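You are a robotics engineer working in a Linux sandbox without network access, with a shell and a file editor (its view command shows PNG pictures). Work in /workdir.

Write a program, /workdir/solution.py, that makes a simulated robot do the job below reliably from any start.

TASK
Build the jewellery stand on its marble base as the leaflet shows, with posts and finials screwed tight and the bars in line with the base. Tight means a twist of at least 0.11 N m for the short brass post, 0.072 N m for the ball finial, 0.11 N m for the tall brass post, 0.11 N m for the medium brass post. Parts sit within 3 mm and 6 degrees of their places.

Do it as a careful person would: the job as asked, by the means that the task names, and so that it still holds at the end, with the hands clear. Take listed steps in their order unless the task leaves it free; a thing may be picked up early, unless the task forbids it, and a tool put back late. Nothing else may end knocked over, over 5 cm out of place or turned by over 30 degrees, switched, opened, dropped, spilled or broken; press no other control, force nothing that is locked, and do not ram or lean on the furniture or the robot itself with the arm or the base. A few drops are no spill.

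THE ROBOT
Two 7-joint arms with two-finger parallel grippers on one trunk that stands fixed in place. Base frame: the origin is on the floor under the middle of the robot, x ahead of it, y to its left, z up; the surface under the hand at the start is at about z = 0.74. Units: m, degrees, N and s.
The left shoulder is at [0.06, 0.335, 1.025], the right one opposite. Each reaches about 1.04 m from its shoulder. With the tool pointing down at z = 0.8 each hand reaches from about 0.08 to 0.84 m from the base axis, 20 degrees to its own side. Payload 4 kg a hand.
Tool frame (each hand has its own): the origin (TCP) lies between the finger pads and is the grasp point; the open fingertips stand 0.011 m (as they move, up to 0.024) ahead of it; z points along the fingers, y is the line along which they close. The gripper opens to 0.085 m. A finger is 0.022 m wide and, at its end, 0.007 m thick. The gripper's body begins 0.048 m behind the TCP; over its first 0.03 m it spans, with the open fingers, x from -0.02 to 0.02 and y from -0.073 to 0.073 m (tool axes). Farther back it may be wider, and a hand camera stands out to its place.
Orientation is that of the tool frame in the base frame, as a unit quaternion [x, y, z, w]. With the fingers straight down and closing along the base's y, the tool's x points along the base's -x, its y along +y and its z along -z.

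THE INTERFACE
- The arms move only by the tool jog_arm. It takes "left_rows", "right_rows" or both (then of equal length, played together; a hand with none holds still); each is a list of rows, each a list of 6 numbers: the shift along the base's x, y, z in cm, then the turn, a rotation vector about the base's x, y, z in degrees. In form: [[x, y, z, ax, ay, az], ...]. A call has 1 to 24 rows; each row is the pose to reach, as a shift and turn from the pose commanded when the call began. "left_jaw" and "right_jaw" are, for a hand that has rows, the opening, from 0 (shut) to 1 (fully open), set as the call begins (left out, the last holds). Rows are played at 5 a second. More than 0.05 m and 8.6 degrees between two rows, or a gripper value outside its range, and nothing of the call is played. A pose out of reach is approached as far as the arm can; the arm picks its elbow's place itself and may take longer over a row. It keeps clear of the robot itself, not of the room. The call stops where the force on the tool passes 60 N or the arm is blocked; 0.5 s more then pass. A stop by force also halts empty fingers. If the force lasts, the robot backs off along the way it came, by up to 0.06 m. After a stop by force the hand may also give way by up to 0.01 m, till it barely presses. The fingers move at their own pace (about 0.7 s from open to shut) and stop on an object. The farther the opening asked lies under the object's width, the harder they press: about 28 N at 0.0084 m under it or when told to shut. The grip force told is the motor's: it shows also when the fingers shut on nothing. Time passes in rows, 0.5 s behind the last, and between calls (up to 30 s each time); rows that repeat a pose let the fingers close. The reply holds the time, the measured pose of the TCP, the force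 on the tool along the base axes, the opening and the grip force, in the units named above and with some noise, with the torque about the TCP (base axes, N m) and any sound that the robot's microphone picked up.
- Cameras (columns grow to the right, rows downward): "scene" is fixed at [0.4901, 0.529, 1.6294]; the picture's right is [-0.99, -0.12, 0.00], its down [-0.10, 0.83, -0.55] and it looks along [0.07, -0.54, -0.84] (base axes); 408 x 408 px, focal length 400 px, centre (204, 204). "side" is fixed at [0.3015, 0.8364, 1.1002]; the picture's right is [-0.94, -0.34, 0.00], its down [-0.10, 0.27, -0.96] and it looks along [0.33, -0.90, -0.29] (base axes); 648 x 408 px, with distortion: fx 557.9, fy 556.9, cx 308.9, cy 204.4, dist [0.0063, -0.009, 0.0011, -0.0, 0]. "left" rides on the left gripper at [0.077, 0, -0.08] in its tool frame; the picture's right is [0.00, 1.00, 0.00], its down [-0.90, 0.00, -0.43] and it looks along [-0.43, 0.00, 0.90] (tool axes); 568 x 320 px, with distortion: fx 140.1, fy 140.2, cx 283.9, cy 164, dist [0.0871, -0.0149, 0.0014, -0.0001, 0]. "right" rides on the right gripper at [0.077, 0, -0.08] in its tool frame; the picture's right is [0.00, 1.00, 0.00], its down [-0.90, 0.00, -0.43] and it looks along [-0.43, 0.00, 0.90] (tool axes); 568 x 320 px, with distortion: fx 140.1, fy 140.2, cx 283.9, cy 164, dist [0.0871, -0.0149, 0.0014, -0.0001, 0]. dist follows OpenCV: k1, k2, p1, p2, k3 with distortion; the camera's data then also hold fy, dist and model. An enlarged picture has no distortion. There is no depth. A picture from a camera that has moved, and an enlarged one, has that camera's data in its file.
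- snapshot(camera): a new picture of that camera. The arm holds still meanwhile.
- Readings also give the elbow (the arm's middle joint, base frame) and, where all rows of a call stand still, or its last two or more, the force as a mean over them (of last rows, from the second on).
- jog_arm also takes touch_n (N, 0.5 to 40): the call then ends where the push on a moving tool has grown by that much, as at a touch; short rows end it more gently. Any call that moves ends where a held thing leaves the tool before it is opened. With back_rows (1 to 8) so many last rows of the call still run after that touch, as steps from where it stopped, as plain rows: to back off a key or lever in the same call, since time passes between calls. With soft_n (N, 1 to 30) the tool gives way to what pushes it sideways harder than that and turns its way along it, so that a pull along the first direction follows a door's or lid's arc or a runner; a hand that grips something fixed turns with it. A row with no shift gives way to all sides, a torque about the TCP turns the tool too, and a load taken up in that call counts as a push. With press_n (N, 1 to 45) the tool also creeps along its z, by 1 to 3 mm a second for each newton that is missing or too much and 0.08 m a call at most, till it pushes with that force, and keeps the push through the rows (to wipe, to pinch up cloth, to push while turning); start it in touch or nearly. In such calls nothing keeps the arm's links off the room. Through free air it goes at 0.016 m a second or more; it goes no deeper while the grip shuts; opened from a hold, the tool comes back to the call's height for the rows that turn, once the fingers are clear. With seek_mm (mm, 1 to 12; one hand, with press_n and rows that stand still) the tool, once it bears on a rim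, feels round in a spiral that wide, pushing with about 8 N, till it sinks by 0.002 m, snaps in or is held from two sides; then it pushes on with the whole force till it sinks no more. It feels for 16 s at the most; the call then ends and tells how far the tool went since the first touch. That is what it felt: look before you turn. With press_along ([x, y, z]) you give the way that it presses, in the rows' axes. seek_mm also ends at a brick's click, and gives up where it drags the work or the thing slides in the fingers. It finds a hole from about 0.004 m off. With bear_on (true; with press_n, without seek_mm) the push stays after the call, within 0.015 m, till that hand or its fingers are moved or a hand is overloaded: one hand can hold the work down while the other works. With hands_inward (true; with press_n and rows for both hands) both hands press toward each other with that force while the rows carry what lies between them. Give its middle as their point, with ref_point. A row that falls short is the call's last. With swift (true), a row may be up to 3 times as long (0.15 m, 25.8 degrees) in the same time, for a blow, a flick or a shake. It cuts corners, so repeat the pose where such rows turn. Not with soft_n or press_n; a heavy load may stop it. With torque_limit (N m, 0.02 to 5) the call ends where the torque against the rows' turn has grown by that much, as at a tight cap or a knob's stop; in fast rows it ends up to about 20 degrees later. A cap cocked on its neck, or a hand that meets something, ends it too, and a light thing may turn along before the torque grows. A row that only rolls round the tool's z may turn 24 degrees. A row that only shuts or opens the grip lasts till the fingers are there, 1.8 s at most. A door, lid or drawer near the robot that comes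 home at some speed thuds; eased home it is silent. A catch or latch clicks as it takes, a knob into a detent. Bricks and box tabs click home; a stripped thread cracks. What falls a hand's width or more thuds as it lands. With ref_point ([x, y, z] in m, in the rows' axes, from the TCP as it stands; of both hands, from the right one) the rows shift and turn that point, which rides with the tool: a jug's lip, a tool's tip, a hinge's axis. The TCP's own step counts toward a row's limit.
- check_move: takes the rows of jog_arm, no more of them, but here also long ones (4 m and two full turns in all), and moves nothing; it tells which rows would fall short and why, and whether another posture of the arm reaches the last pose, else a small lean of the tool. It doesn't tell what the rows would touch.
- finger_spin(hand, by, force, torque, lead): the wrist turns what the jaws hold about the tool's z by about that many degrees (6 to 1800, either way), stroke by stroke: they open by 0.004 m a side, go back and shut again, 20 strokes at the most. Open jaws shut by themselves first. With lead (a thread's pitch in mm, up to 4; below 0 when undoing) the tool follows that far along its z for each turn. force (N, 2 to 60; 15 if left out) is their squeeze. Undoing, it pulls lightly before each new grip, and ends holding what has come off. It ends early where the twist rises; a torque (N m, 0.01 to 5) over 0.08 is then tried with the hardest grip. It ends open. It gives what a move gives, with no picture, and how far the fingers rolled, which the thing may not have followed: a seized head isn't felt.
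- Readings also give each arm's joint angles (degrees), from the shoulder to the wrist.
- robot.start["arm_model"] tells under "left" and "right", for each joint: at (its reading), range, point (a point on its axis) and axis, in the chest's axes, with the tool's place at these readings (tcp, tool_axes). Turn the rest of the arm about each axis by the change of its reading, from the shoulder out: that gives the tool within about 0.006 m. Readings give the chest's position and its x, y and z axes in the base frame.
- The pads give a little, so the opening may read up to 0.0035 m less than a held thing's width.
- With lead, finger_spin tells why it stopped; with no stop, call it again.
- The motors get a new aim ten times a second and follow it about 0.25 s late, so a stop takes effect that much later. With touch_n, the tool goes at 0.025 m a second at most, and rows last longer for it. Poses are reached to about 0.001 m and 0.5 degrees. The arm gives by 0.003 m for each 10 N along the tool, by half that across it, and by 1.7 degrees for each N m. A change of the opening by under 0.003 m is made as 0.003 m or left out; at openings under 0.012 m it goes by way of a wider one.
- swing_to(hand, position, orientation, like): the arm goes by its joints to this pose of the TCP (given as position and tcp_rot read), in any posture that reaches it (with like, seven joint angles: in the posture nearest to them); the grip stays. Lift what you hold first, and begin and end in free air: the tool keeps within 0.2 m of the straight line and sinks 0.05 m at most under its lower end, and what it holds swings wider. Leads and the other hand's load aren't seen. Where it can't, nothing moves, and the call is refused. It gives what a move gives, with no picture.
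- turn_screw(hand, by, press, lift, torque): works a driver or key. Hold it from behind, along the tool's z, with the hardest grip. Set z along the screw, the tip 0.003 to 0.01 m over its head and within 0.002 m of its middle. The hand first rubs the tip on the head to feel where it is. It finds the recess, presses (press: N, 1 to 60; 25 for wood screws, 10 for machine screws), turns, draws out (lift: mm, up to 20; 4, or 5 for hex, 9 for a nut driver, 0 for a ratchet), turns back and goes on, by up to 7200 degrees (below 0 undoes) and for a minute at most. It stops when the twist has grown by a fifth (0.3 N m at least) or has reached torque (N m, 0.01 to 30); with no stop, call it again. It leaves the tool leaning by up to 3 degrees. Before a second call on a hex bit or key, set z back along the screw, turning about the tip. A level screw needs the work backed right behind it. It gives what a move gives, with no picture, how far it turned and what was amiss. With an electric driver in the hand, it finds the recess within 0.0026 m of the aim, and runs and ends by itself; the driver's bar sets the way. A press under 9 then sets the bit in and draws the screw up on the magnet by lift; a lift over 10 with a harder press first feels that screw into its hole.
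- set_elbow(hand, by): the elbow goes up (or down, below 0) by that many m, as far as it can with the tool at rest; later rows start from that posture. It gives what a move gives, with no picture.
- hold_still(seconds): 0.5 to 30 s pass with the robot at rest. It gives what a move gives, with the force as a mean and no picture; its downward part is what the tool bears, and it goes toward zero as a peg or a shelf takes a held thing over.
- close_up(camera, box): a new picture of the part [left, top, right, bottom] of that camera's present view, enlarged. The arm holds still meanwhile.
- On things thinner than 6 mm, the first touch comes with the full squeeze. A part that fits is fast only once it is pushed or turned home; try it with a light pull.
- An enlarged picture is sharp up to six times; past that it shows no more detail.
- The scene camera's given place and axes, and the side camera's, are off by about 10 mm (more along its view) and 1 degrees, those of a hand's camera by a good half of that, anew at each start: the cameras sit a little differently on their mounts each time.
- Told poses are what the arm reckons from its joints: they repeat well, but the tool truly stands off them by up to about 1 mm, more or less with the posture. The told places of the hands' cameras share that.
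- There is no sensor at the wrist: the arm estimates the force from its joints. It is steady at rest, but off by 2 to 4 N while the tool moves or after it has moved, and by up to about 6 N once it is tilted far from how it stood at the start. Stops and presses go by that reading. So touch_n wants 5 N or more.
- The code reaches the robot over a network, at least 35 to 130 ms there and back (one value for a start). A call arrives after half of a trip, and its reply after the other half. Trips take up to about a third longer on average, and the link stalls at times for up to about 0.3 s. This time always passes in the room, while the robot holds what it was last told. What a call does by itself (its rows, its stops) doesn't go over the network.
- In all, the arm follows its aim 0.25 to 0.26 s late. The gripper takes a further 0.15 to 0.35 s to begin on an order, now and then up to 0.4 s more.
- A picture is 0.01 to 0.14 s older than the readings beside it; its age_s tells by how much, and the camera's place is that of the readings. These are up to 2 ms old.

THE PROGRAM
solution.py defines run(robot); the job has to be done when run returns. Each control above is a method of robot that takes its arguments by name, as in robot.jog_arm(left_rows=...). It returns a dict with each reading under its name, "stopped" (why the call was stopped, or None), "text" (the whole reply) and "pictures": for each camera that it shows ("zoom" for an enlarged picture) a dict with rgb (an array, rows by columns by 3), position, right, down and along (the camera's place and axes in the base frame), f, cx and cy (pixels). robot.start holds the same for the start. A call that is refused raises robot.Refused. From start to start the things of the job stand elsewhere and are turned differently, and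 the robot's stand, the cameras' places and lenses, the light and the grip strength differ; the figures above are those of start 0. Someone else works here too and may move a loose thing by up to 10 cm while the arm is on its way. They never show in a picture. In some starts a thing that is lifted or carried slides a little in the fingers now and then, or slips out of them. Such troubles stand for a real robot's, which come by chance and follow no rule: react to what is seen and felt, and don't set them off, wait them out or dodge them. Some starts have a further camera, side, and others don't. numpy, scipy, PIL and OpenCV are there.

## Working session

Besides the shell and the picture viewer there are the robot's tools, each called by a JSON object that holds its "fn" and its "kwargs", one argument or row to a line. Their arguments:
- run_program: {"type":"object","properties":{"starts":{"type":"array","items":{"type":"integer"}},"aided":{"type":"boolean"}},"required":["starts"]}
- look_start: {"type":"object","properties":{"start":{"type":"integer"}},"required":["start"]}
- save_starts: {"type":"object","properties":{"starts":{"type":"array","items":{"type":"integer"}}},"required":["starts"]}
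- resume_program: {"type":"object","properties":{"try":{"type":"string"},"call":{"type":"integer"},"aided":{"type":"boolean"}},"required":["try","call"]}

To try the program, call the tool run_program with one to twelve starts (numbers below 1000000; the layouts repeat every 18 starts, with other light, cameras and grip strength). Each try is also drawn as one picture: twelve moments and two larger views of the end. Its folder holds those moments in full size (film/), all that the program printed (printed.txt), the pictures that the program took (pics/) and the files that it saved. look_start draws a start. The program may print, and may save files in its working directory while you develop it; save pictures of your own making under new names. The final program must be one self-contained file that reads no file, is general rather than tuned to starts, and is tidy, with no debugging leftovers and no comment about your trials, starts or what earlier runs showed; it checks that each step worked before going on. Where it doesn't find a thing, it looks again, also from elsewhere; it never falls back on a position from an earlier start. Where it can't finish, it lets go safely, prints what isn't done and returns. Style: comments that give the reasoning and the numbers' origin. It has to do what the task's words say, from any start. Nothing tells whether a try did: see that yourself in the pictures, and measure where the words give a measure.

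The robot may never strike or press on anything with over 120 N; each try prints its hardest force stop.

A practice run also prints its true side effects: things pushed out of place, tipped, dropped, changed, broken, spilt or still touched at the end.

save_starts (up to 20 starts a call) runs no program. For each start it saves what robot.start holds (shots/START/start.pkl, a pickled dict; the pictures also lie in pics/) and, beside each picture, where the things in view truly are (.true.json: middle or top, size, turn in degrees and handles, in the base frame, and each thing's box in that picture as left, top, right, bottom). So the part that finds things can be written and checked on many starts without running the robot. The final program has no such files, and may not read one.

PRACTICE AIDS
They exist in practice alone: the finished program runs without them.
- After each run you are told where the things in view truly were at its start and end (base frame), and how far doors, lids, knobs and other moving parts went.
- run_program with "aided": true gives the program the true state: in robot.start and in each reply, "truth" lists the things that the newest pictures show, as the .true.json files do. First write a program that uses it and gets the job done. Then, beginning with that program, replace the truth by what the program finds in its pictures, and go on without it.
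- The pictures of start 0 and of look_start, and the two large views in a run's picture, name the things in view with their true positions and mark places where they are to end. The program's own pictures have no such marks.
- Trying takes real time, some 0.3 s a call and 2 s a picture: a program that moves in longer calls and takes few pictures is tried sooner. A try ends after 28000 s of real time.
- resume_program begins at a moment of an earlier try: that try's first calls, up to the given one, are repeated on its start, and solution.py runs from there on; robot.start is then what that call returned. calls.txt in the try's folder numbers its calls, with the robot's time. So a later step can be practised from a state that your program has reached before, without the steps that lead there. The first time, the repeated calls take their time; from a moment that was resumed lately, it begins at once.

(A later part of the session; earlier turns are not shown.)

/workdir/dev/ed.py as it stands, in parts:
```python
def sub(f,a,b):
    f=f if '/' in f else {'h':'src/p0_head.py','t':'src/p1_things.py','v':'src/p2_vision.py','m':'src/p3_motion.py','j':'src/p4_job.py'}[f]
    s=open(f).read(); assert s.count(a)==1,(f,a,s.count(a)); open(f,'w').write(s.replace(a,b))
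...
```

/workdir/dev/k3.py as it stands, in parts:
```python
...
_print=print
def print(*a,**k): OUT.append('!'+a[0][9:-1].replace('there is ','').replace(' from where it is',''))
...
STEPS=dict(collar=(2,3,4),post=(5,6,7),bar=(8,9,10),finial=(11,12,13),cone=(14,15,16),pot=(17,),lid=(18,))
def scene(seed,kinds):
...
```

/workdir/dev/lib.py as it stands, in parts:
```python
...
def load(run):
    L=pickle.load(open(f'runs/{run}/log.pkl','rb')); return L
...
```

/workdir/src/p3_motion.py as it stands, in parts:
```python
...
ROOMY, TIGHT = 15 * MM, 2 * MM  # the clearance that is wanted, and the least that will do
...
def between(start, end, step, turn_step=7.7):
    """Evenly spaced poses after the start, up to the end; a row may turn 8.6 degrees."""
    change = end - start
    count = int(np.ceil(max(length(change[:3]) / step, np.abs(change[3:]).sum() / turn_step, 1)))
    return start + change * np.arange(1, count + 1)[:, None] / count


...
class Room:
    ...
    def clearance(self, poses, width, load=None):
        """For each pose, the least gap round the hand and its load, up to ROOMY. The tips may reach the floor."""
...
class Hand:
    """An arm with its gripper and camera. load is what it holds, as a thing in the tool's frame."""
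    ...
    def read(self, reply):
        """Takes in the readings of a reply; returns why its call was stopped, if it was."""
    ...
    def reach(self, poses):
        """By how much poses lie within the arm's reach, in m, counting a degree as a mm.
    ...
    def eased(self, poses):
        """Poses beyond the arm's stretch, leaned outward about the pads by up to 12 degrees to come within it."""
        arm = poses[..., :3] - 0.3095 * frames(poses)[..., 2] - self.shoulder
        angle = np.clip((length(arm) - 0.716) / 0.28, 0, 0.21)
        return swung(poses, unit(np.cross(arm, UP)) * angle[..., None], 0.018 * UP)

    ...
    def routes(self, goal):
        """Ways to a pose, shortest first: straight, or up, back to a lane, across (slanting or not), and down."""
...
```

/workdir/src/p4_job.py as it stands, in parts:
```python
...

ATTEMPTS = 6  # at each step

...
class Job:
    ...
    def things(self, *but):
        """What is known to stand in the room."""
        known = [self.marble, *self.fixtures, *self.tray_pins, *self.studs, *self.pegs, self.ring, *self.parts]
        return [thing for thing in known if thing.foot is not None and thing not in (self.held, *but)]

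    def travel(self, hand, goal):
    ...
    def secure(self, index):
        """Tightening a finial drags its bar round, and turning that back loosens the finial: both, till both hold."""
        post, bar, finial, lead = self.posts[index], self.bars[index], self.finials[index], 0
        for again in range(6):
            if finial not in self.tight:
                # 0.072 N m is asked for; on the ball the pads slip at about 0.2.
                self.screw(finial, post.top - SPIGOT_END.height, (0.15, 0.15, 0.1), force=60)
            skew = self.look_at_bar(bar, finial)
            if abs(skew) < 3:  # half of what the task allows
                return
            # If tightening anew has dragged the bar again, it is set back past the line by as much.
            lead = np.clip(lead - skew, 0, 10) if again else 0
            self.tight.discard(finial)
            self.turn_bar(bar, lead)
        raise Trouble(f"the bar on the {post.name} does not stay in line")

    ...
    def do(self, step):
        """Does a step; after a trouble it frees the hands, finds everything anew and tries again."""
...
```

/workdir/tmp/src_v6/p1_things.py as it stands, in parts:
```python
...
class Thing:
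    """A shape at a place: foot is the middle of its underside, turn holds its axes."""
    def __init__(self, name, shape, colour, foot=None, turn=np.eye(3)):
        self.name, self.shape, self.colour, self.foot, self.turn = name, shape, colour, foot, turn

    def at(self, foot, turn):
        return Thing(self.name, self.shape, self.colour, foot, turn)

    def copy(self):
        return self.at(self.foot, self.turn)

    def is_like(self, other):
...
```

```bash
cd /workdir && cat dev/ed.py dev/mk.py && cat dev/wrap.py && ls dev tmp | head -100
```

```text
def sub(f,a,b):
    f=f if '/' in f else {'h':'src/p0_head.py','t':'src/p1_things.py','v':'src/p2_vision.py','m':'src/p3_motion.py','j':'src/p4_job.py'}[f]
    s=open(f).read(); assert s.count(a)==1,(f,a,s.count(a)); open(f,'w').write(s.replace(a,b))
def cut(f,a,b,new):
    f=f if '/' in f else {'h':'src/p0_head.py','t':'src/p1_things.py','v':'src/p2_vision.py','m':'src/p3_motion.py','j':'src/p4_job.py'}[f]
    s=open(f).read(); assert s.count(a)==1,(f,a,s.count(a)); i=s.index(a); k=s.index(b,i+1) if b else len(s); open(f,'w').write(s[:i]+new+s[k:])
# mk.py [until=N] [resume=RUN:STEP] [plain]
import sys,glob,pickle,base64
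a=dict(x.split('=') if '=' in x else (x,1) for x in sys.argv[1:])
s='\n\n'.join(open(f).read().strip('\n')+'\n' for f in sorted(glob.glob('src/p*.py')))
if 'plain' not in a:
    s+=open('dev/wrap.py').read()
    if 'until' in a: s+=f"DEV['until']={a['until']}\n"
    if 'extra' in a: s+=open(a['extra']).read()
    if 'resume' in a:
        run,step=a['resume'].split(':'); S=pickle.load(open(f'runs/{run}/log.pkl','rb'))['states'][int(step)]
        s+=f"RESUME={base64.b64encode(pickle.dumps(S))!r}\n"; print('resume at call',S['n'])
open('solution.py','w').write(s); compile(s,'solution.py','exec')


# ================= development wrapper =================
import pickle, time, traceback, os
np.set_printoptions(precision=4, suppress=True, linewidth=220)
DEV = dict(calls=[], fits=[], n=0, t=0, truth={}, zoom=0, job=None)
LOG = open('log.txt', 'w'); _print = print
def say(*a): _print(f"[{DEV['n']:4d} {DEV['t']:6.1f}]", *a, flush=True, file=LOG)
def print(*a): say('PRINT', *a); _print(f"[{DEV['t']:.0f}]", ' '.join(map(str, a))[:150])
class Spy:
    def __init__(s, robot): s.robot, s.start, s.Refused = robot, robot.start, robot.Refused
    def __getattr__(s, name):
        def call(**k):
            try: r = getattr(s.robot, name)(**k)
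            except s.Refused as e: say('REFUSED', name, k, e); raise
            DEV['n'] += 1; DEV['t'] = r.get('t', DEV['t'])
            if name == 'close_up':
                DEV['zoom'] += 1; r['pictures']['zoom']['index'] = DEV['zoom']; DEV['truth'] = r.get('truth') or []
            else:
                extra = [l for l in r['text'].split('\n') if not l.startswith(('left_', 'right_', 'chest', 't:', 'left joints', 'right joints'))]
                extra = ' | '.join(l for l in extra if l.strip())
                extra = extra.split('; the commanded')[0].replace('the force on the tool changed by as much as was asked', 'TOUCH')
                if extra and ('touch' not in extra or 'sound' in extra or DEV.get('loud')): say('   ', extra[:160], *[(r[h + '_position'], r[h + '_force']) for h in ('left', 'right') if h + '_rows' in k])
            DEV['calls'].append((name, k, {a: b for a, b in r.items() if a not in ('pictures', 'text')}, DEV['job'] and [h.load and pack(h.load) for h in DEV['job'].hands]))
            return r
        return call
_vinit = View.__init__
def vinit(s, camera, picture, blinds=()):
    _vinit(s, camera, picture, blinds); s.meta = {a: b for a, b in picture.items() if a != 'rgb'}; s.truth = DEV['truth']
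    DEV.setdefault('views', {})[picture['index']] = dict(meta=s.meta, blinds=blinds, camera=camera, truth=s.truth, png=cv2.imencode('.png', s.rgb)[1])
View.__init__ = vinit
def pack(t): return (t.name, next((k for k, v in {**globals(), **POSTS, **TRAYS}.items() if v is t.shape), None), t.colour, t.foot, t.turn)
def true_of(thing, truth):
    key = {'collar': 'collar', 'bar': 'bar', 'finial': 'finial'}.get(thing.name, thing.name.split()[0] if 'post' in thing.name else thing.name.split()[-1])
    c = [t for t in truth if key in t['name'] and (key != 'pot' or 'lid' not in t['name'])]
    return min(c, key=lambda t: length(t['centre'] - thing.middle)) if c else None
def err(thing, truth):
    t = true_of(thing, truth)
    return '' if not t else f"err {((thing.middle - t['centre']) * 1000).round(1)}" + (f" tilt {t['tilt']}" if t['tilt'] else '') + (f" yaw {t['yaw']}" if thing.shape is BAR else '')
_fit = fit
def fit(thing, views, freedom, others=(), reaches=(5, 3, 1.5, 1)):
    before = thing.copy(); r = _fit(thing, views, freedom, others, reaches)
    who = traceback.extract_stack(limit=2)[0].name
    if who in ('look_at_load', 'look_at_bar', 'settle_marble'):
        DEV['fits'].append(dict(who=who, n=DEV['n'], before=pack(before), after=pack(thing), views=[v.meta['index'] for v in views], freedom=freedom, others=[pack(o) for o in others], r=r))
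        if who != 'look_at_bar':
            say(f"  {who[5:]} {thing.name} z{views[-1].meta['index']}", (r[0] / np.maximum(r[1], 1)).round(2), r[1], 'moved', ((thing.middle - before.middle) * 1000).round(1), err(thing, views[-1].truth))
    return r
_refine = refine
def refine(thing, views, others, loose):
    r = _refine(thing, views, others, loose); a = r[0]
    DEV['fits'].append(dict(who='look_at', n=DEV['n'], before=pack(thing), after=pack(a), views=[v.meta['index'] for v in views], loose=loose, others=[pack(o) for o in others], r=r[1:]))
    say(f"  at {a.name}{'' if a.upright else f' LYING {azimuth(a.turn[:, 2]):.0f} pitch {np.degrees(np.arcsin(a.turn[2, 2])):.1f}'} z{views[-1].meta['index']}", (r[1] / np.maximum(r[2], 1)).round(2), r[2], 'moved', ((a.middle - thing.middle) * 1000).round(1), err(a, views[-1].truth))
    return r
def traced(cls, name, after):
    f = getattr(cls, name)
    def g(s, *a, **k):
        r = f(s, *a, **k); after(s, r, *a); return r
    setattr(cls, name, g)
traced(Job, 'pick_up', lambda s, r, h, g, yaw: say('FETCHED', g.part.name, h.side, 'tilt', g.tilt, '>', round(g.last_tilt), 'shift', round(g.shift * 1000), 'roll', g.roll, 'bite', round(g.bite * 1000, 1), 'yaw', round(h.pose[3]), 'w', h.width))
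traced(Job, 'set_down', lambda s, r, h, pose, place: say('SET DOWN', place.name, place.foot.round(3), 'upright' if place.upright else 'lying'))
traced(Job, 'insert', lambda s, r, hand, onto, rise, yaw: say('INSERTED', r, ((hand.carried().foot - s.seat(s.held, onto, rise).foot) * 1000).round(1)))
traced(Job, 'thread_holds', lambda s, r, *a: say('  holds', r))
traced(Job, 'is_tight', lambda s, r, *a: say('  tight', r))
traced(Job, 'stroke_for', lambda s, r, *a: say('  stroke', r[0].side, r[1:]))
traced(Job, 'look_at_bar', lambda s, r, bar, finial: say('  skew', round(r, 1), err(bar, DEV['truth'])))
def surveyed(s, r):
    T = [t for v in list(DEV['views'].values())[-30:] for t in v['truth']][::-1]
    say('SURVEY', s.marble.foot[:2], round(s.marble.yaw, 1), [(t.name, t.foot[:2].round(3).tolist(), round(t.yaw)) for t in s.fixtures])
    say('  ', '; '.join(f"{p.name}{'' if p.upright else ' LYING'} {p.middle.round(3)} {err(p, T)}" for p in s.parts if p not in s.mounted and (not p.upright or s.due and p is s.due[0] or T and true_of(p, T) and length(p.middle - true_of(p, T)['centre']) > .003)))
traced(Job, 'survey', surveyed)
def state(job):
    return dict(things=[(t.foot, t.turn) for t in (job.marble, *job.studs, *job.pegs, job.ring, *job.parts)], fixtures=[pack(t) for t in job.fixtures],
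                mounted=[job.parts.index(p) for p in job.mounted], tight=[job.parts.index(p) for p in job.tight], finials=[job.parts.index(p) for p in job.finials],
                cams=[(h.camera.offset, h.camera.white) for h in job.hands], lens=[{**h.lens, 'rgb': None} for h in job.hands], mounts=[(h.mount_place, h.mount_axes) for h in job.hands], step=DEV.get('step', 0), n=DEV['n'])
_do = Job.do
def do(s, step):
    DEV['step'] = DEV.get('step', 0) + 1; DEV['job'] = s
    if DEV['step'] < DEV.get('skip', 0):
        if not s.calibrated: s.survey()
        return True
    if DEV['step'] > DEV.get('until', 99): return False
    s.robot.hold_still(seconds=0.5); DEV.setdefault('states', {})[DEV['step']] = state(s)
    say('STEP', DEV['step'], list(s.steps())[DEV['step'] - 1][0]); return _do(s, step)
Job.do = do
_run = run
def run(robot):
    spy = Spy(robot); t0 = time.process_time()
    if 'RESUME' in globals():
        S = pickle.loads(__import__('base64').b64decode(RESUME)); DEV['skip'] = S['step']
        spy.start = {**robot.start, 'pictures': {side: {**l, 'rgb': np.zeros((320, 568, 3), np.uint8)} for side, l in zip(('left', 'right'), S['lens'])}}
        _survey = Job.survey
        def restore(job):
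            Job.survey = _survey; job.calibrated = True
            for t, (foot, turn) in zip((job.marble, *job.studs, *job.pegs, job.ring, *job.parts), S['things']): t.foot, t.turn = foot, turn
            job.fixtures = [Thing(n, {**globals(), **TRAYS}[k], c, f, R) for n, k, c, f, R in S['fixtures']]
            job.tight |= {job.parts[i] for i in S.get('tight', [])}
            job.mounted += [job.parts[i] for i in S['mounted']]; job.finials[:] = [job.parts[i] for i in S['finials']]
            for h, (o, w), m in zip(job.hands, S['cams'], S['mounts']): h.camera.offset, h.camera.white = o, w; h.mount_place, h.mount_axes = m
        Job.survey = restore
    try: _run(spy)
    except Exception: print(traceback.format_exc()[-150:]); say(traceback.format_exc())
    finally:
        views = {i: {**v, 'camera': None, 'offset': v['camera'].offset, 'white': v['camera'].white} for i, v in DEV.get('views', {}).items()}
        pickle.dump(dict(calls=DEV['calls'], fits=DEV['fits'], views=views, states=DEV.get('states')), open('log.pkl', 'wb'))
        say('cpu', round(time.process_time() - t0), 'rss', __import__('resource').getrusage(0).ru_maxrss >> 10)
dev:
c1.py
calls.py
core0.py
d1.py
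drop.py
e1.py
e10.py
e11.py
e12.py
e13.py
e2.py
e3.py
e4.py
e5.py
e6.py
e7.py
e8.py
e9.py
ed.py
fail.py
k1.py
k2.py
k3.py
lib.py
mk.py
show.py
slides.py
story.py
v1.py
v10.py
v11.py
v12.py
v13.py
v2.py
v3.py
v4.py
v5.py
v6.py
v7.py
v8.py
v9.py
vis0.py
wrap.py
yaws.py

tmp:
a.png
b.png
b1.py
b2.py
bardrops.pkl
c1.py
c2.py
c2a.pkl
c2b.pkl
c3.py
c4.py
c5.py
c6.py
cal.pkl
colours.pkl
dbg.py
ed1.py
ed10.py
ed11.py
ed12.py
ed2.py
ed3.py
ed4.py
ed5.py
ed6.py
ed7.py
ed8.py
ed9.py
f0.txt
f1.py
f1.txt
f10.py
f2.py
f3.py
f4.py
f5.py
f6.py
f7.py
f8.py
f9.py
g1.py
g2.py
g3.py
g4.py
j2.py
k1a.txt
k1b.txt
l1.py
lst.py
m.py
mem.py
mont.py
o1
```

```bash
cd /workdir && cat dev/k1.py dev/k3.py dev/drop.py
```

```text
# kinematic stand-in: tests planning on all layouts
import sys,glob,pickle,time,json
for f in sorted(glob.glob('src/p*.py')): exec(compile(open(f).read(),f,'exec'))
np.set_printoptions(precision=3,suppress=True,linewidth=200)
class Fake:
    class Refused(Exception): pass
    def __init__(s,n):
        s.start=pickle.load(open(f'shots/{n}/start.pkl','rb')); s.start['left_joint angles'][1]=10; s.r={k:v for k,v in s.start.items() if k!='pictures'}; s.t=0; s.calls=0; s.pics=0; s.clamp=None
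    def jog_arm(s,**k):
        h=s.job.hands[0 if 'left_rows' in k else 1]; sd=h.side; rows=np.array(k[sd+'_rows']); assert len(rows)<=24
        row=rows[-1]; p=h.pose[:3]+row[:3]/100; R=Rotation.from_rotvec(row[3:],degrees=True).as_matrix()@h.axes; s.r['stopped']=None
        s.t+=len(rows)*.2+.65; s.calls+=1
        if 'touch_n' in k:
            s.t+=max(0,length(row[:3])/2.5-len(rows)*.2)
            if h.load and row[2]<0 and s.clamp is not None:
                z=(p+R@h.load.foot)[2]
                if z<s.clamp: p[2]+=s.clamp-z; s.r['stopped']='touch'
            if h.load and 0<row[2]<.5: p=h.pose[:3]; s.r['stopped']='touch'
        yaw=h.pose[3]+ (row[5] if abs(row[5])>170 else wrapped(Rotation.from_matrix(R@DOWN).as_euler('ZYX',degrees=True)[0]-h.pose[3]))
        s.r[sd+'_position']=p; s.r[sd+'_tcp_rot']=Rotation.from_matrix(R).as_quat(); s.r[sd+'_joint angles']=[10]*6+[h.sign*(azimuth(p-h.shoulder)+180-yaw)]
        if sd+'_jaw' in k:
            w=k[sd+'_jaw']*.085; s.t+=.8
            if w==0: c=p+R[:,2]*.012; w=min(s.job.parts,key=lambda t:t.gap(c)).shape.width
            s.r[sd+'_grip_width']=w
        return s.r
    def finger_spin(s,**k): s.t+=11; return {**s.r,'stopped':'torque asked'}
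    def close_up(s,camera,box):
        s.pics+=1; assert 0<=box[0]<box[2]<=568 and 0<=box[1]<box[3]<=320,box
        return dict(pictures=dict(zoom=s.start['pictures'][camera]))
def layout(job,n):
    T={}
    for f in glob.glob(f'shots/{n}/pics/*.true.json'):
        for t in json.load(open(f))['things']: T[tuple(t['centre'])]=t
    T=list(T.values()); get=lambda w:[t for t in T if w in t['name']]
    bars=sorted(get('walnut'),key=lambda t:t['centre'][0]); d=np.round((np.median([b['centre'] for b in bars],0)-[.555,-.27,.761])/.05)*.05
    job.move_marble(Thing('m',MARBLE,'white',np.array([.573,.01,.76])+d)); job.calibrated=True
    def put(p,t): p.foot=np.array([*t['centre'][:2],t['foot_top_z'][0]])
    C=sorted(get('collar'),key=lambda t:-t['centre'][1]); c=np.array([t['centre'] for t in C]); ty=azimuth(c[0]-c[-1])-90; R=turned('z',ty); mid=c.mean(0)*[1,1,0]+[0,0,.745]
    for i in range(3): job.collars[i].foot=mid+R@[0,.06-.06*i,0]; job.finials[i].foot=mid+R@[.08,.06-.06*i,0]
    for p in job.posts: put(p,get(p.name.split()[0])[0])
    for p,t in zip(job.bars,bars): put(p,t); p.turn=turned('z',t['yaw']+90)
    for p,t in zip(job.cones,sorted(get('cone'),key=lambda t:t['centre'][1])):
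        put(p,t)
        if abs(t['tilt'])>30: p.turn=turned('ZY',[float(sys.argv[2]) if len(sys.argv)>2 else {2:100,7:135}[n],104.4]); p.foot=np.array(t['centre'])-p.turn@CONE.middle; p.foot[2]+=TABLE-p.bottom
    put(job.lid,get('lid')[0]); put(job.pot,[t for t in get('pot') if 'lid' not in t['name']][0])
    job.fixtures=[Thing('tray',TRAYS['blue'],'blue',mid*[1,1,0]+R@[.08,0,.74],R),Thing('tray',TRAYS['dark'],'dark',np.array([.62,-.27,.74])+d),Thing('leaflet',LEAFLET,'white',np.array([(.785 if n in (2,7) else .765)+d[0],.01+d[1],.74]))]
    return [p.name for p in job.parts if p.foot is None],d
def fit(thing,views,*a,**k): return np.array([90]*len(views)),np.array([90]*len(views))
def calibrate(*a): return True
_ins=Job.insert
def ins(s,hand,onto,rise,yaw):
    s.robot.clamp=onto.foot[2]+rise+s.held.shape.thread*MM; r=_ins(s,hand,onto,rise,yaw); s.robot.clamp=None; return r
Job.insert=ins
_pu=Job.pick_up
def pu(s,h,g,y):
    _pu(s,h,g,y); OUT.append(f"{g.part.name[:3]}:{h.side[0]}{g.tilt}"+(f"s{g.shift*1000:.0f}" if g.shift else '')+(f"r{g.roll}" if g.roll else '')+(f">{g.last_tilt:.0f}" if g.last_tilt!=g.tilt else ''))
Job.pick_up=pu
_sf=Job.stroke_for
def sf(s,p,q): r=_sf(s,p,q); w=f"[{r[0].side[0]}{r[1]-r[2]}]"; OUT[-1]==w or OUT.append(w); return r
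Job.stroke_for=sf
_lb=Job.look_at_bar
def lb(s,b,f):
    _lb(s,b,f); k=0 if getattr(b,'q',0) else -18; b.turn=turned('z',k); b.q=1; return k
Job.look_at_bar=lb
for n in eval(sys.argv[1]):
    OUT=[]; rob=Fake(n); job=rob.job=Job(rob); t=time.time()
    try:
        job.overview(False); print(n,layout(job,n))
        for h in job.hands[::-1]: job.calibrate(h,[])
        for name,step in job.steps():
            step()
        job.park()
    except Trouble as e: print('TROUBLE',name,e)
    print('  ',' '.join(OUT)); print('   sim',round(rob.t),'calls',rob.calls,'pics',rob.pics,'cpu',round(time.time()-t),flush=True)
# k3.py seed n [kinds]: a due part is dropped somewhere; the step is done on the kinematic stand-in
src=open('dev/k1.py').read(); exec(src[:src.index('for n in eval')])
import os
def unpack(p): return Thing(p[0],{**globals(),**POSTS,**TRAYS}[p[1]],p[2],p[3],p[4])
if not os.path.exists('tmp/states.pkl'):
    pickle.dump({d[5:]:pickle.load(open(d+'/log.pkl','rb'))['states'] for d in sorted(glob.glob('runs/02[79]_*'))},open('tmp/states.pkl','wb'))
ST=pickle.load(open('tmp/states.pkl','rb'))
Job.screw=lambda s,*a,**k:None; Job.secure=lambda s,i:None; Job.survey=lambda s:None
_print=print
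def print(*a,**k): OUT.append('!'+a[0][9:-1].replace('there is ','').replace(' from where it is',''))
_sd=Job.set_down
def sd(s,h,pose,place): _sd(s,h,pose,place); OUT.append('up' if place.upright else 'lay')
Job.set_down=sd
STEPS=dict(collar=(2,3,4),post=(5,6,7),bar=(8,9,10),finial=(11,12,13),cone=(14,15,16),pot=(17,),lid=(18,))
def scene(seed,kinds):
    rng=np.random.default_rng(seed); k=int(rng.choice([k for w in kinds for k in STEPS[w]])); run=str(rng.choice([r for r in ST if k in ST[r]])); S=ST[run][k]
    rob=Fake(0); job=rob.job=Job(rob); job.calibrated=True
    for h in job.hands: h.go(h.parking)
    for t,(foot,turn) in zip((job.marble,*job.studs,*job.pegs,job.ring,*job.parts),S['things']): t.foot,t.turn=foot,turn
    job.fixtures=[unpack(p) for p in S['fixtures']]; job.mounted+=[job.parts[i] for i in S['mounted']]; job.finials[:]=[job.parts[i] for i in S['finials']]
    job.tray_pins=[Thing('pin',TRAY_PIN,'dark',ST[run][2]['things'][8+i][0]) for i in (3,4,5,9,10,11)]
    step=list(job.steps())[k-1][1]; a=step.args; p=job.finials[a[0]] if 11<=k<=13 else a[0]; goal=(job.posts[a[0]] if 11<=k<=13 else a[1]).foot
    home=p.foot; others=job.things(p); bases=[job.marble,*job.fixtures]; sh=p.shape
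    def free(q):
        c=q.cloud; f=q.bottom
        if any(o.gap(c[c[:,2]>f+.0005]).min()<.0002 or (o.shape not in (MARBLE,LEAFLET) and q.gap(o.cloud).min()<.0002) for o in others): return False
        return floor_under(q.middle,bases)>=f-1e-6
    for _ in range(2000):
        up=rng.random()<{COLLAR:1,LID:1,POT:.5,BAR:.55 if BAR.lying else 1,FINIAL:.15,CONE:.1}.get(sh,.03)
        c=home+(goal-home)*np.clip(rng.uniform(-.3,1.1),0,1)+rng.normal(0,.025 if up else .06,3); c[2]=floor_under(c,bases)
        tilt=0 if up else rng.uniform(20,160) if sh is FINIAL and rng.random()<.5 else rng.choice([90,90,90,90,149]) if sh is BAR else sh.lying[-1]
        q=p.resting(turned('ZY',[rng.uniform(-180,180),tilt]),c)
        if not free(q): continue
        if not up and rng.random()<.5:
            d=turned('z',rng.uniform(0,360))[:,0]*.001
            for _ in range(80):
                n=q.at(q.foot+d,q.turn)
                if not free(n): break
                q=n
        break
    p.foot,p.turn=q.foot,q.turn
    return job,step,p,f"{seed} {run[4:]}:{k} {p.name} {(p.middle-job.marble.foot).round(3)} m{job.marble.foot[:2].round(2)} h{azimuth(p.turn[:,2 if sh is not BAR else 1]):.0f} t{tilt:.0f}"
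if __name__=='__main__':
  for seed in eval(sys.argv[1]):
    OUT=[]; t=time.time(); job,step,p,text=scene(seed,sys.argv[2].split(',') if len(sys.argv)>2 else STEPS); ATTEMPTS=4
    ok=job.do(step) and job.do(job.park)
    _print('ok  ' if ok else 'FAIL',text,' '.join(OUT)[:230],'cpu',round(time.time()-t),flush=True)
# test rig: no screwing, forced drops
RIG = np.random.default_rng(int(1e6 * time.time()) % 99991 + os.getpid())
Job.screw = lambda s, part, *a, **k: s.tight.add(part)
Job.secure = lambda s, index: None
TODROP = {}
def rig_init(s, r, robot):
    pick = lambda l, n: [l[i] for i in RIG.permutation(len(l))[:n]]
    for p in [*pick(s.posts, 2), *pick(s.finials, 2), *pick(s.cones, 1), *pick(s.bars, 3), *pick(s.collars, 2), *pick([s.pot, s.lid], 1)]:
        TODROP[p] = int(RIG.choice([0, 1, 1, 2, 2, 3, 4, 6]))
traced(Job, '__init__', rig_init)
_jog = Hand.jog
def jog(s, rows, **o):
    part = DEV['job'] and DEV['job'].held
    if s.load and part in TODROP and not o and DEV['step'] > 1:
        TODROP[part] -= 1
        if TODROP[part] < 0:
            del TODROP[part]; rows = np.array(rows); k = int(RIG.integers(len(rows)))
            if k > 1: _jog(s, rows[:k - 1].tolist()); rows = rows[k - 1:] - rows[k - 2]
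            load, s.load = s.load, None
            say('DROP', part.name, 'from', (s.pose[:3] + s.axes @ load.foot).round(3), 'rows', len(rows))
            _jog(s, rows[:3].tolist(), **{s.side + '_jaw': min((s.width + 0.012) / 0.085, 1)})
            s.load = load; return _jog(s, [[0] * 6], **{s.side + '_jaw': 0})
    return _jog(s, rows, **o)
Hand.jog = jog
_do2 = Job.do
def do2(s, step):
    n = DEV.get('step', 0) + 1; a = getattr(step, 'args', ())
    need = [a[1]] if 5 <= n <= 10 or n == 18 else [s.posts[a[0]], s.bars[a[0]]] if 11 <= n <= 13 else []
    if any(p not in s.mounted for p in need): DEV['step'] = n; return True
    if not _do2(s, step):
        print('FAILED', n)
        if n == 1: return False
        with suppress(Trouble): s.free_hands()
        s.due = None
    return True
Job.do = do2
ATTEMPTS = 4
```

```bash
cd /workdir && ls runs | tail -30 && for d in runs/027_* runs/029_*; do echo -n "$d: "; grep -E "STEP (11|12|13|19|20|21) |skew" $d/log.txt | sed -E 's/.*STEP ([0-9]+).*/|\1:/; s/.*skew ([-0-9.]+).*/\1/' | tr '\n' ' '; echo; done
```

```text
027_start82
027_start83
027_start84
027_start87
027_start88
027_start89
028_start1
028_start10
028_start11
028_start12
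028_start15
028_start16
028_start17
028_start2
028_start3
028_start4
028_start6
028_start9
029_start103
029_start104
029_start90
029_start91
029_start92
029_start93
029_start94
029_start95
029_start96
029_start97
029_start98
029_start99
runs/027_start73: |11: -19.4 -0.7 |12: -11.9 -5.3 -3.9 -3.7 -3.0 -0.4 |13: -16.3 -0.2 |19: -0.0 |20: -0.0 |21: -0.3 
runs/027_start74: |11: -17.6 -0.7 |12: -9.9 0.2 |13: -11.4 -3.5 -5.0 -1.3 |19: 0.3 |20: -1.1 |21: -0.6 
runs/027_start75: |11: -19.0 -0.0 |12: -20.4 -0.3 |13: -15.5 -0.6 |19: -0.1 |20: -0.7 |21: 0.5 
runs/027_start76: |11: -20.2 -0.2 |12: -12.1 -6.0 -1.4 |13: -9.9 -8.9 -1.6 |19: -1.2 |20: -1.6 |21: 0.2 
runs/027_start78: |11: -17.3 -0.4 |12: -9.9 -9.6 -7.8 -8.0 -7.2 -7.8 -7.9 -8.1 -6.3 -8.7 -2.3 |13: -14.7 -0.5 |19: -2.1 |20: -0.5 |21: 0.1 
runs/027_start79: |11: -17.5 -7.3 -7.4 -6.6 -8.1 -7.1 -6.4 -2.5 |12: -15.2 -4.5 -3.5 -2.5 |13: -14.8 -1.7 |19: -2.4 |20: -1.6 |21: -2.2 
runs/027_start82: |11: -16.3 0.1 |12: -13.6 -0.5 |13: -8.7 -8.3 -5.9 -5.8 -6.8 -7.7 -6.8 -8.2 -3.1 -0.8 |19: -0.1 |20: -0.8 |21: 0.8 
runs/027_start83: |11: -17.4 -6.5 -6.0 -5.6 -6.1 -4.4 -4.0 -2.8 |12: -14.2 -0.9 |13: -14.2 -1.4 |19: -1.0 |20: -1.4 |21: -2.6 
runs/027_start84: |11: -15.3 -1.6 |12: -13.5 -6.9 -6.8 -0.4 |13: -15.5 -3.1 -1.5 |19: -0.1 |20: -1.5 |21: -1.2 
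runs/027_start87: |11: -17.0 -0.7 |12: -11.3 0.1 |13: -18.4 -0.1 |19: 0.3 |20: -0.1 |21: -0.3 
runs/027_start88: |11: -20.8 -0.6 |12: -20.9 -0.2 |13: -19.1 -1.0 |19: 0.1 |20: -1.2 |21: -0.2 
runs/027_start89: |11: -21.1 -0.7 |12: -20.9 -0.1 |13: -20.4 -0.9 |19: 0.3 |20: -0.9 |21: -0.6 
runs/029_start103: |11: -16.6 -6.2 -7.9 -5.5 -4.4 -3.4 -0.8 |12: -17.8 -0.3 |13: 
runs/029_start104: |11: -17.7 -6.9 -2.6 |12: -13.8 -3.9 -2.5 |13: -16.5 -0.7 |19: -1.9 |20: -0.6 |21: -1.9 
runs/029_start90: |11: -20.6 -0.5 |12: -12.2 -9.9 -2.9 |13: -9.8 -3.4 -4.7 -3.1 -5.1 -2.7 |19: -2.8 |20: -2.8 |21: -0.1 
runs/029_start91: |11: -19.1 -0.3 |12: -17.3 -0.2 |13: -17.8 -0.4 |19: 0.1 |20: -0.1 |21: -0.0 
runs/029_start92: |11: -15.3 -6.2 -3.6 -3.5 -2.5 |12: -17.7 -0.1 |13: -14.8 -1.3 |19: 0.2 |20: -1.1 |21: -2.2 
runs/029_start93: |11: -18.1 -0.9 |12: -11.9 -12.7 -5.1 -9.0 -1.4 |13: -14.4 -1.5 |19: -1.3 |20: -1.5 |21: -0.5 
runs/029_start94: |11: -12.1 -9.0 -10.2 -6.3 -2.4 |12: -15.4 -0.7 |13: -23.1 -0.2 |19: -0.6 |20: -0.2 |21: -2.3 
runs/029_start95: |11: -17.0 -0.7 |12: -19.0 -0.3 |13: -17.1 -0.6 |19: -0.1 |20: -0.3 |21: -0.4 
runs/029_start96: |11: -17.0 -0.1 |12: -14.0 -4.0 -2.5 |13: -13.6 -0.1 |19: -2.4 |20: -0.0 |21: 0.5 
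runs/029_start97: |11: -15.8 -4.3 -6.2 -4.9 -4.8 -4.2 -3.4 -3.2 -3.3 -0.8 |12: -18.2 -0.9 |13: -16.6 -0.4 |19: -0.6 |20: -0.2 |21: -0.6 
runs/029_start98: |11: -18.3 -0.1 |12: -15.3 -2.1 |13: -14.8 -1.7 |19: -2.1 |20: -1.8 |21: 0.2 
runs/029_start99: |11: -16.4 -0.5 |12: -20.6 -0.5 |13: -21.1 -0.6 |19: -0.3 |20: -0.6 |21: 0.1 
```

```bash
cd /workdir && cat > tmp/ed20.py <<'EOF'
exec(open('dev/ed.py').read())
sub('t','''        self.name, self.shape, self.colour, self.foot, self.turn = name, shape, colour, foot, turn

    def at(self, foot, turn):
        return Thing(self.name, self.shape, self.colour, foot, turn)
''','''        self.name, self.shape, self.colour, self.foot, self.turn = name, shape, colour, foot, turn
        self.real = self  # what a copy stands for

    def at(self, foot, turn):
        copy = Thing(self.name, self.shape, self.colour, foot, turn)
        copy.real = self.real
        return copy
''')
sub('j','''        return [thing for thing in known if thing.foot is not None and thing not in (self.held, *but)]
''','''        but = [self.held, *(thing.real for thing in but)]
        return [thing for thing in known if thing.foot is not None and thing not in but]
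''')
sub('j','ATTEMPTS = 6  # at each step','ATTEMPTS = 10  # at each step')
sub('j','''            # If tightening anew has dragged the bar again, it is set back past the line by as much.
            lead = np.clip(lead - skew, 0, 10) if again else 0
''','''            # A finial that comes loose with its bar drags it anew, over the 14 to 22 degrees in which
            # it goes from touching to tight; the bar is then set back past the line by that much.
            lead = np.clip(lead - skew, 14, 22) if again and skew < 0 else 0
''')
EOF
python tmp/ed20.py && time python dev/k3.py '[75,83,86]'
```

```text
ok   75 start79:13 finial [0.065 0.132 0.011] m[0.57 0.01] h161 t77 fin:l-15s-5>-15 !no clear way for the left hand lay fin:r-18>50 up fin:l0 cpu 7
ok   83 start83:14 pink cone [ 0.03  -0.053  0.01 ] m[0.57 0.11] h16 t104 pin:l-24r6 lay pin:r-42>53 up !no clear way for the right hand !no clear way for the right hand pin:r-18 cpu 6
FAIL 86 start91:18 lid [ 0.07  -0.159 -0.007] m[0.57 0.01] h0 t0 lid:r-24 !no clear way for the right hand lid:r-6 !no clear way for the right hand lid:r-12 !no clear way for the right hand lid:r-6 !no clear way for the right hand cpu 23
real	0m36.825s
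user	0m35.809s
sys	0m0.198s
```

```bash
cd /workdir && cat > tmp/h1.py <<'EOF'
import sys
src=open('dev/k3.py').read(); exec(src[:src.index("if __name__")])
_tr=Hand.travel
def tr(s,goal,room):
    try: return _tr(s,goal,room)
    except Trouble as e:
        if 'no clear way' not in str(e): raise
        ends=np.array([s.pose,s.eased(goal)]); ae=room.clearance(ends,s.width,s.load)
        _print('from',s.pose,'to',ends[1],'w',s.width,'load',s.load and s.load.name,'ends',ae,'reach',s.reach(ends))
        rows=[]
        for route in s.routes(goal):
            poses=np.vstack([between(a,b,ROOMY) for a,b in zip(route,route[1:])])
            g=room.clearance(poses,s.width,s.load); r=s.reach(poses)
            rows.append((g.min()*1000,r.min()*1000,g.argmin(),r.argmin(),len(poses),route[1][2]-route[0][2]))
        rows=np.array(rows); 
        _print(' best gap',rows[np.argsort(-rows[:,0])[:3]].round(2).tolist()); _print(' best reach',rows[np.argsort(-rows[:,1])[:3]].round(2).tolist())
        raise
Hand.travel=tr
for seed in eval(sys.argv[1]):
    OUT=[]; job,step,p,text=scene(seed,STEPS); ATTEMPTS=2
    _print(job.do(step),text,OUT)
EOF
python tmp/h1.py '[75,83,86]'
```

```text
from [  0.646   0.143   0.819 191.022 -15.      0.   ] to [  0.418   0.101   0.799 120.    -15.      0.   ] w 0.022 load finial ends [0.004 0.015] reach [0.023 0.031]
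 best gap [[1.51, 1.81, 1.0, 10.0, 49.0, 0.15], [1.51, 1.81, 1.0, 10.0, 41.0, 0.15], [1.51, 1.81, 1.0, 10.0, 41.0, 0.15]]
 best reach [[0.0, 25.5, 0.0, 0.0, 16.0, -0.02], [0.0, 23.08, 2.0, 0.0, 21.0, 0.0], [0.0, 23.08, 1.0, 0.0, 21.0, 0.0]]
True 75 start79:13 finial [0.065 0.132 0.011] m[0.57 0.01] h161 t77 ['fin:l-15s-5>-15', '!no clear way for the left hand', 'lay', 'fin:r-18>50', 'up', 'fin:l0']
from [  0.41    0.042   0.836 105.     53.4    -0.   ] to [  0.445   0.003   0.838 375.    -12.      0.   ] w 0.036000000000000004 load None ends [0.015 0.015] reach [0.005 0.008]
 best gap [[15.0, -79.93, 0.0, 8.0, 44.0, 0.0], [15.0, -79.93, 0.0, 10.0, 48.0, 0.0], [15.0, -3.67, 0.0, 43.0, 47.0, 0.0]]
 best reach [[15.0, -3.32, 0.0, 43.0, 47.0, 0.0], [15.0, -3.32, 0.0, 44.0, 49.0, 0.02], [15.0, -3.32, 0.0, 46.0, 53.0, 0.05]]
from [  0.41    0.042   0.876 105.     53.4    -0.   ] to [  0.445   0.003   0.838 375.    -12.      0.   ] w 0.036000000000000004 load None ends [0.015 0.015] reach [0.002 0.008]
 best gap [[15.0, -79.93, 0.0, 8.0, 44.0, -0.04], [15.0, -79.93, 0.0, 10.0, 50.0, 0.0], [15.0, -3.67, 0.0, 43.0, 49.0, 0.0]]
 best reach [[15.0, -3.32, 0.0, 43.0, 49.0, 0.0], [15.0, -3.32, 0.0, 44.0, 51.0, 0.02], [15.0, -3.32, 0.0, 46.0, 55.0, 0.05]]
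False 83 start83:14 pink cone [ 0.03  -0.053  0.01 ] m[0.57 0.11] h16 t104 ['pin:l-24r6', 'lay', 'pin:r-42>53', 'up', '!no clear way for the right hand', '!no clear way for the right hand']
from [  0.644  -0.154   0.809 105.    -24.     -0.   ] to [  0.523  -0.101   0.84  345.    -24.      0.   ] w 0.014 load lid ends [0.01  0.015] reach [0.04  0.004]
 best gap [[0.0, 4.44, 6.0, 31.0, 32.0, 0.03], [0.0, 4.44, 9.0, 35.0, 38.0, 0.03], [0.0, 4.44, 4.0, 42.0, 44.0, 0.03]]
 best reach [[0.0, 4.44, 6.0, 31.0, 32.0, 0.03], [0.0, 4.44, 9.0, 35.0, 38.0, 0.03], [0.0, 4.44, 4.0, 42.0, 44.0, 0.03]]
from [  0.644  -0.154   0.834 105.    -24.     -0.   ] to [  0.414  -0.075   0.809 105.    -24.      0.   ] w 0.014 load lid ends [0.006 0.015] reach [0.043 0.011]
 best gap [[0.0, 11.44, 0.0, 16.0, 17.0, -0.03], [0.0, 11.44, 2.0, 21.0, 22.0, 0.0], [0.0, 11.44, 3.0, 27.0, 28.0, 0.0]]
 best reach [[0.0, 11.44, 0.0, 16.0, 17.0, -0.03], [0.0, 11.44, 2.0, 21.0, 22.0, 0.0], [0.0, 11.44, 3.0, 27.0, 28.0, 0.0]]
from [  0.644  -0.15    0.848 165.     -6.      0.   ] to [  0.564  -0.018   0.889 330.     -6.      0.   ] w 0.014 load lid ends [0.008 0.006] reach [0.037 0.038]
 best gap [[0.0, 35.68, 1.0, 4.0, 22.0, 0.04], [0.0, 31.19, 2.0, 6.0, 28.0, 0.04], [0.0, 31.85, 2.0, 2.0, 28.0, 0.04]]
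 best reach [[0.0, 35.68, 1.0, 4.0, 22.0, 0.04], [0.0, 31.85, 2.0, 2.0, 28.0, 0.04], [0.0, 31.85, 2.0, 2.0, 30.0, 0.04]]
False 86 start91:18 lid [ 0.07  -0.159 -0.007] m[0.57 0.01] h0 t0 ['lid:r-24', '!no clear way for the right hand', 'lid:r-6', '!no clear way for the right hand']
```

```bash
cd /workdir && for r in runs/0*; do if [ -f $r/log.txt ] && ! grep -q DROP $r/log.txt; then n=$(grep -c "STEP" $r/log.txt); s=$(grep -E "PRINT.*slipped" $r/log.txt | sed -E 's/.*the (.*) slipped.*/\1/' | tr '\n' ','); [ -n "$s" ] && echo "$r steps=$n $s $(grep -E 'PRINT (The stand|Not done)' $r/log.txt | cut -c 20-60)"; fi; done; echo; for r in runs/0*; do if [ -f $r/log.txt ] && ! grep -q DROP $r/log.txt; then grep -c FETCHED $r/log.txt; fi; done | paste -sd+ | bc; cat tmp/b2.py; python -c "
import pickle,numpy as np
np.set_printoptions(precision=3,suppress=True,linewidth=200)
for x in pickle.load(open('tmp/bardrops.pkl','rb')): print(x[0],x[1],x[2],{k:x[3][k] for k in ('centre','tilt','yaw')} if isinstance(x[3],dict) else x[3])
"
```

```text
runs/023_start22 steps=18 collar,  The stand is built.
runs/024_start57 steps=13 bar,  Not done: the middle finial, tight and w
runs/024_start65 steps=22 short post,  The stand is built.
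runs/024_start66 steps=11 finial,  Not done: the left finial, tight and wit
runs/027_start79 steps=22 finial,  The stand is built.
runs/027_start84 steps=22 medium post,bar,  The stand is built.
runs/029_start103 steps=13 collar,finial,finial,  Not done: the middle finial, tight and w
runs/029_start104 steps=22 finial,finial,finial,finial,finial,  The stand is built.
runs/029_start90 steps=22 collar,  The stand is built.
runs/029_start92 steps=22 cream cone,cream cone,teal cone,  The stand is built.
runs/029_start93 steps=22 collar,  The stand is built.
runs/029_start94 steps=22 collar,  The stand is built.
runs/029_start96 steps=22 collar,tall post,  The stand is built.
runs/029_start97 steps=22 lid,  The stand is built.

# collects the bar poses after forced drops, with the scene
exec(open('dev/lib.py').read())
import re
out=[]
for run in sorted(glob.glob('runs/028_*')):
    L=load(run[5:]); lines=open(run+'/log.txt').read().split('\n'); ims=[]
    for i,l in enumerate(lines):
        if 'DROP bar' in l:
            step=int([x for x in lines[:i] if 'STEP' in x][-1].split('STEP')[1].split()[0])
            rest=lines[i+1:]; end=next(k for k,x in enumerate(rest) if 'STEP' in x); ok=not any('FAILED' in x for x in rest[:end])
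            s=next((x for x in rest[:end] if 'SURVEY' in x),None)
            if not s: continue
            n=int(re.match(r'\[\s*(\d+)',s)[1]); z=sum(c[0]=='close_up' for c in L['calls'][:n]); n0=int(re.match(r'\[\s*(\d+)',l)[1]); z0=sum(c[0]=='close_up' for c in L['calls'][:n0])
            T={tuple(t['centre']):t for j in range(z-11,z+1) for t in L['views'][j]['truth'] if 'bar' in t['name']}
            old={tuple(t['centre']) for j in range(1,z0-1) for t in L['views'][j]['truth'] if 'bar' in t['name']}
            new=[t for c,t in T.items() if min(length(np.array(c)-o) for o in old)>.004]
            if new:
                out.append((run[5:],step,ok,new[0],L['states'][step],n))
                if not ok or new[0]['tilt']>30: print(run[9:],step,new[0]['centre'],new[0]['tilt'],' | '.join(re.sub(r'\s+',' ',x[14:]).replace('PRINT Trouble: ','!')[:44] for x in rest[:end] if re.search('PRINT|at bar|FETCH',x))[:420])
pickle.dump(out,open('tmp/bardrops.pkl','wb')); print(out[0][3])
028_start1 8 True {'centre': [0.503, 0.049, 0.77], 'tilt': 0, 'yaw': -103.0}
028_start1 9 False {'centre': [0.632, -0.26, 0.754], 'tilt': 90, 'yaw': 100.0}
028_start10 8 False {'centre': [0.811, 0.027, 0.749], 'tilt': 90, 'yaw': -84.0}
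028_start10 9 True {'centre': [0.59, -0.371, 0.761], 'tilt': 0, 'yaw': -112.0}
028_start10 10 True {'centre': [0.62, -0.211, 0.774], 'tilt': 14, 'yaw': -33.0}
028_start11 8 True {'centre': [0.511, -0.173, 0.761], 'tilt': 0, 'yaw': -71.0}
028_start11 10 False {'centre': [0.66, -0.063, 0.763], 'tilt': 85, 'yaw': 122.0}
028_start12 8 True {'centre': [0.55, -0.218, 0.761], 'tilt': 0, 'yaw': -99.0}
028_start12 10 True {'centre': [0.657, -0.134, 0.76], 'tilt': 7, 'yaw': -56.0}
028_start15 8 False {'centre': [0.736, 0.012, 0.749], 'tilt': 90, 'yaw': -96.0}
028_start16 8 False {'centre': [0.595, -0.165, 0.758], 'tilt': 95, 'yaw': -140.0}
028_start16 9 False {'centre': [0.706, -0.142, 0.755], 'tilt': 0, 'yaw': -2.0}
028_start16 10 False {'centre': [0.665, -0.233, 0.758], 'tilt': 84, 'yaw': -149.0}
028_start17 9 False {'centre': [0.659, 0.054, 0.749], 'tilt': 90, 'yaw': -90.0}
028_start2 8 True {'centre': [0.554, 0.103, 0.778], 'tilt': 9, 'yaw': -118.0}
028_start3 8 True {'centre': [0.554, -0.22, 0.761], 'tilt': 0, 'yaw': -92.0}
028_start3 9 False {'centre': [0.812, 0.056, 0.75], 'tilt': 149, 'yaw': -90.0}
028_start3 10 False {'centre': [0.652, -0.227, 0.758], 'tilt': 95, 'yaw': -140.0}
028_start4 8 True {'centre': [0.557, -0.324, 0.761], 'tilt': 0, 'yaw': -75.0}
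028_start4 9 False {'centre': [0.628, -0.093, 0.769], 'tilt': 90, 'yaw': 100.0}
028_start4 10 True {'centre': [0.654, -0.299, 0.755], 'tilt': 180, 'yaw': 94.0}
028_start6 8 False {'centre': [0.522, -0.264, 0.75], 'tilt': 0, 'yaw': 179.0}
028_start6 8 False {'centre': [0.42, -0.122, 0.749], 'tilt': 90, 'yaw': -71.0}
028_start6 8 False {'centre': [0.511, -0.295, 0.763], 'tilt': 3, 'yaw': -71.0}
028_start9 8 False {'centre': [0.809, 0.116, 0.75], 'tilt': 0, 'yaw': -105.0}
028_start9 10 True {'centre': [0.657, -0.203, 0.757], 'tilt': 20, 'yaw': -166.0}bash: bc: command not found
```

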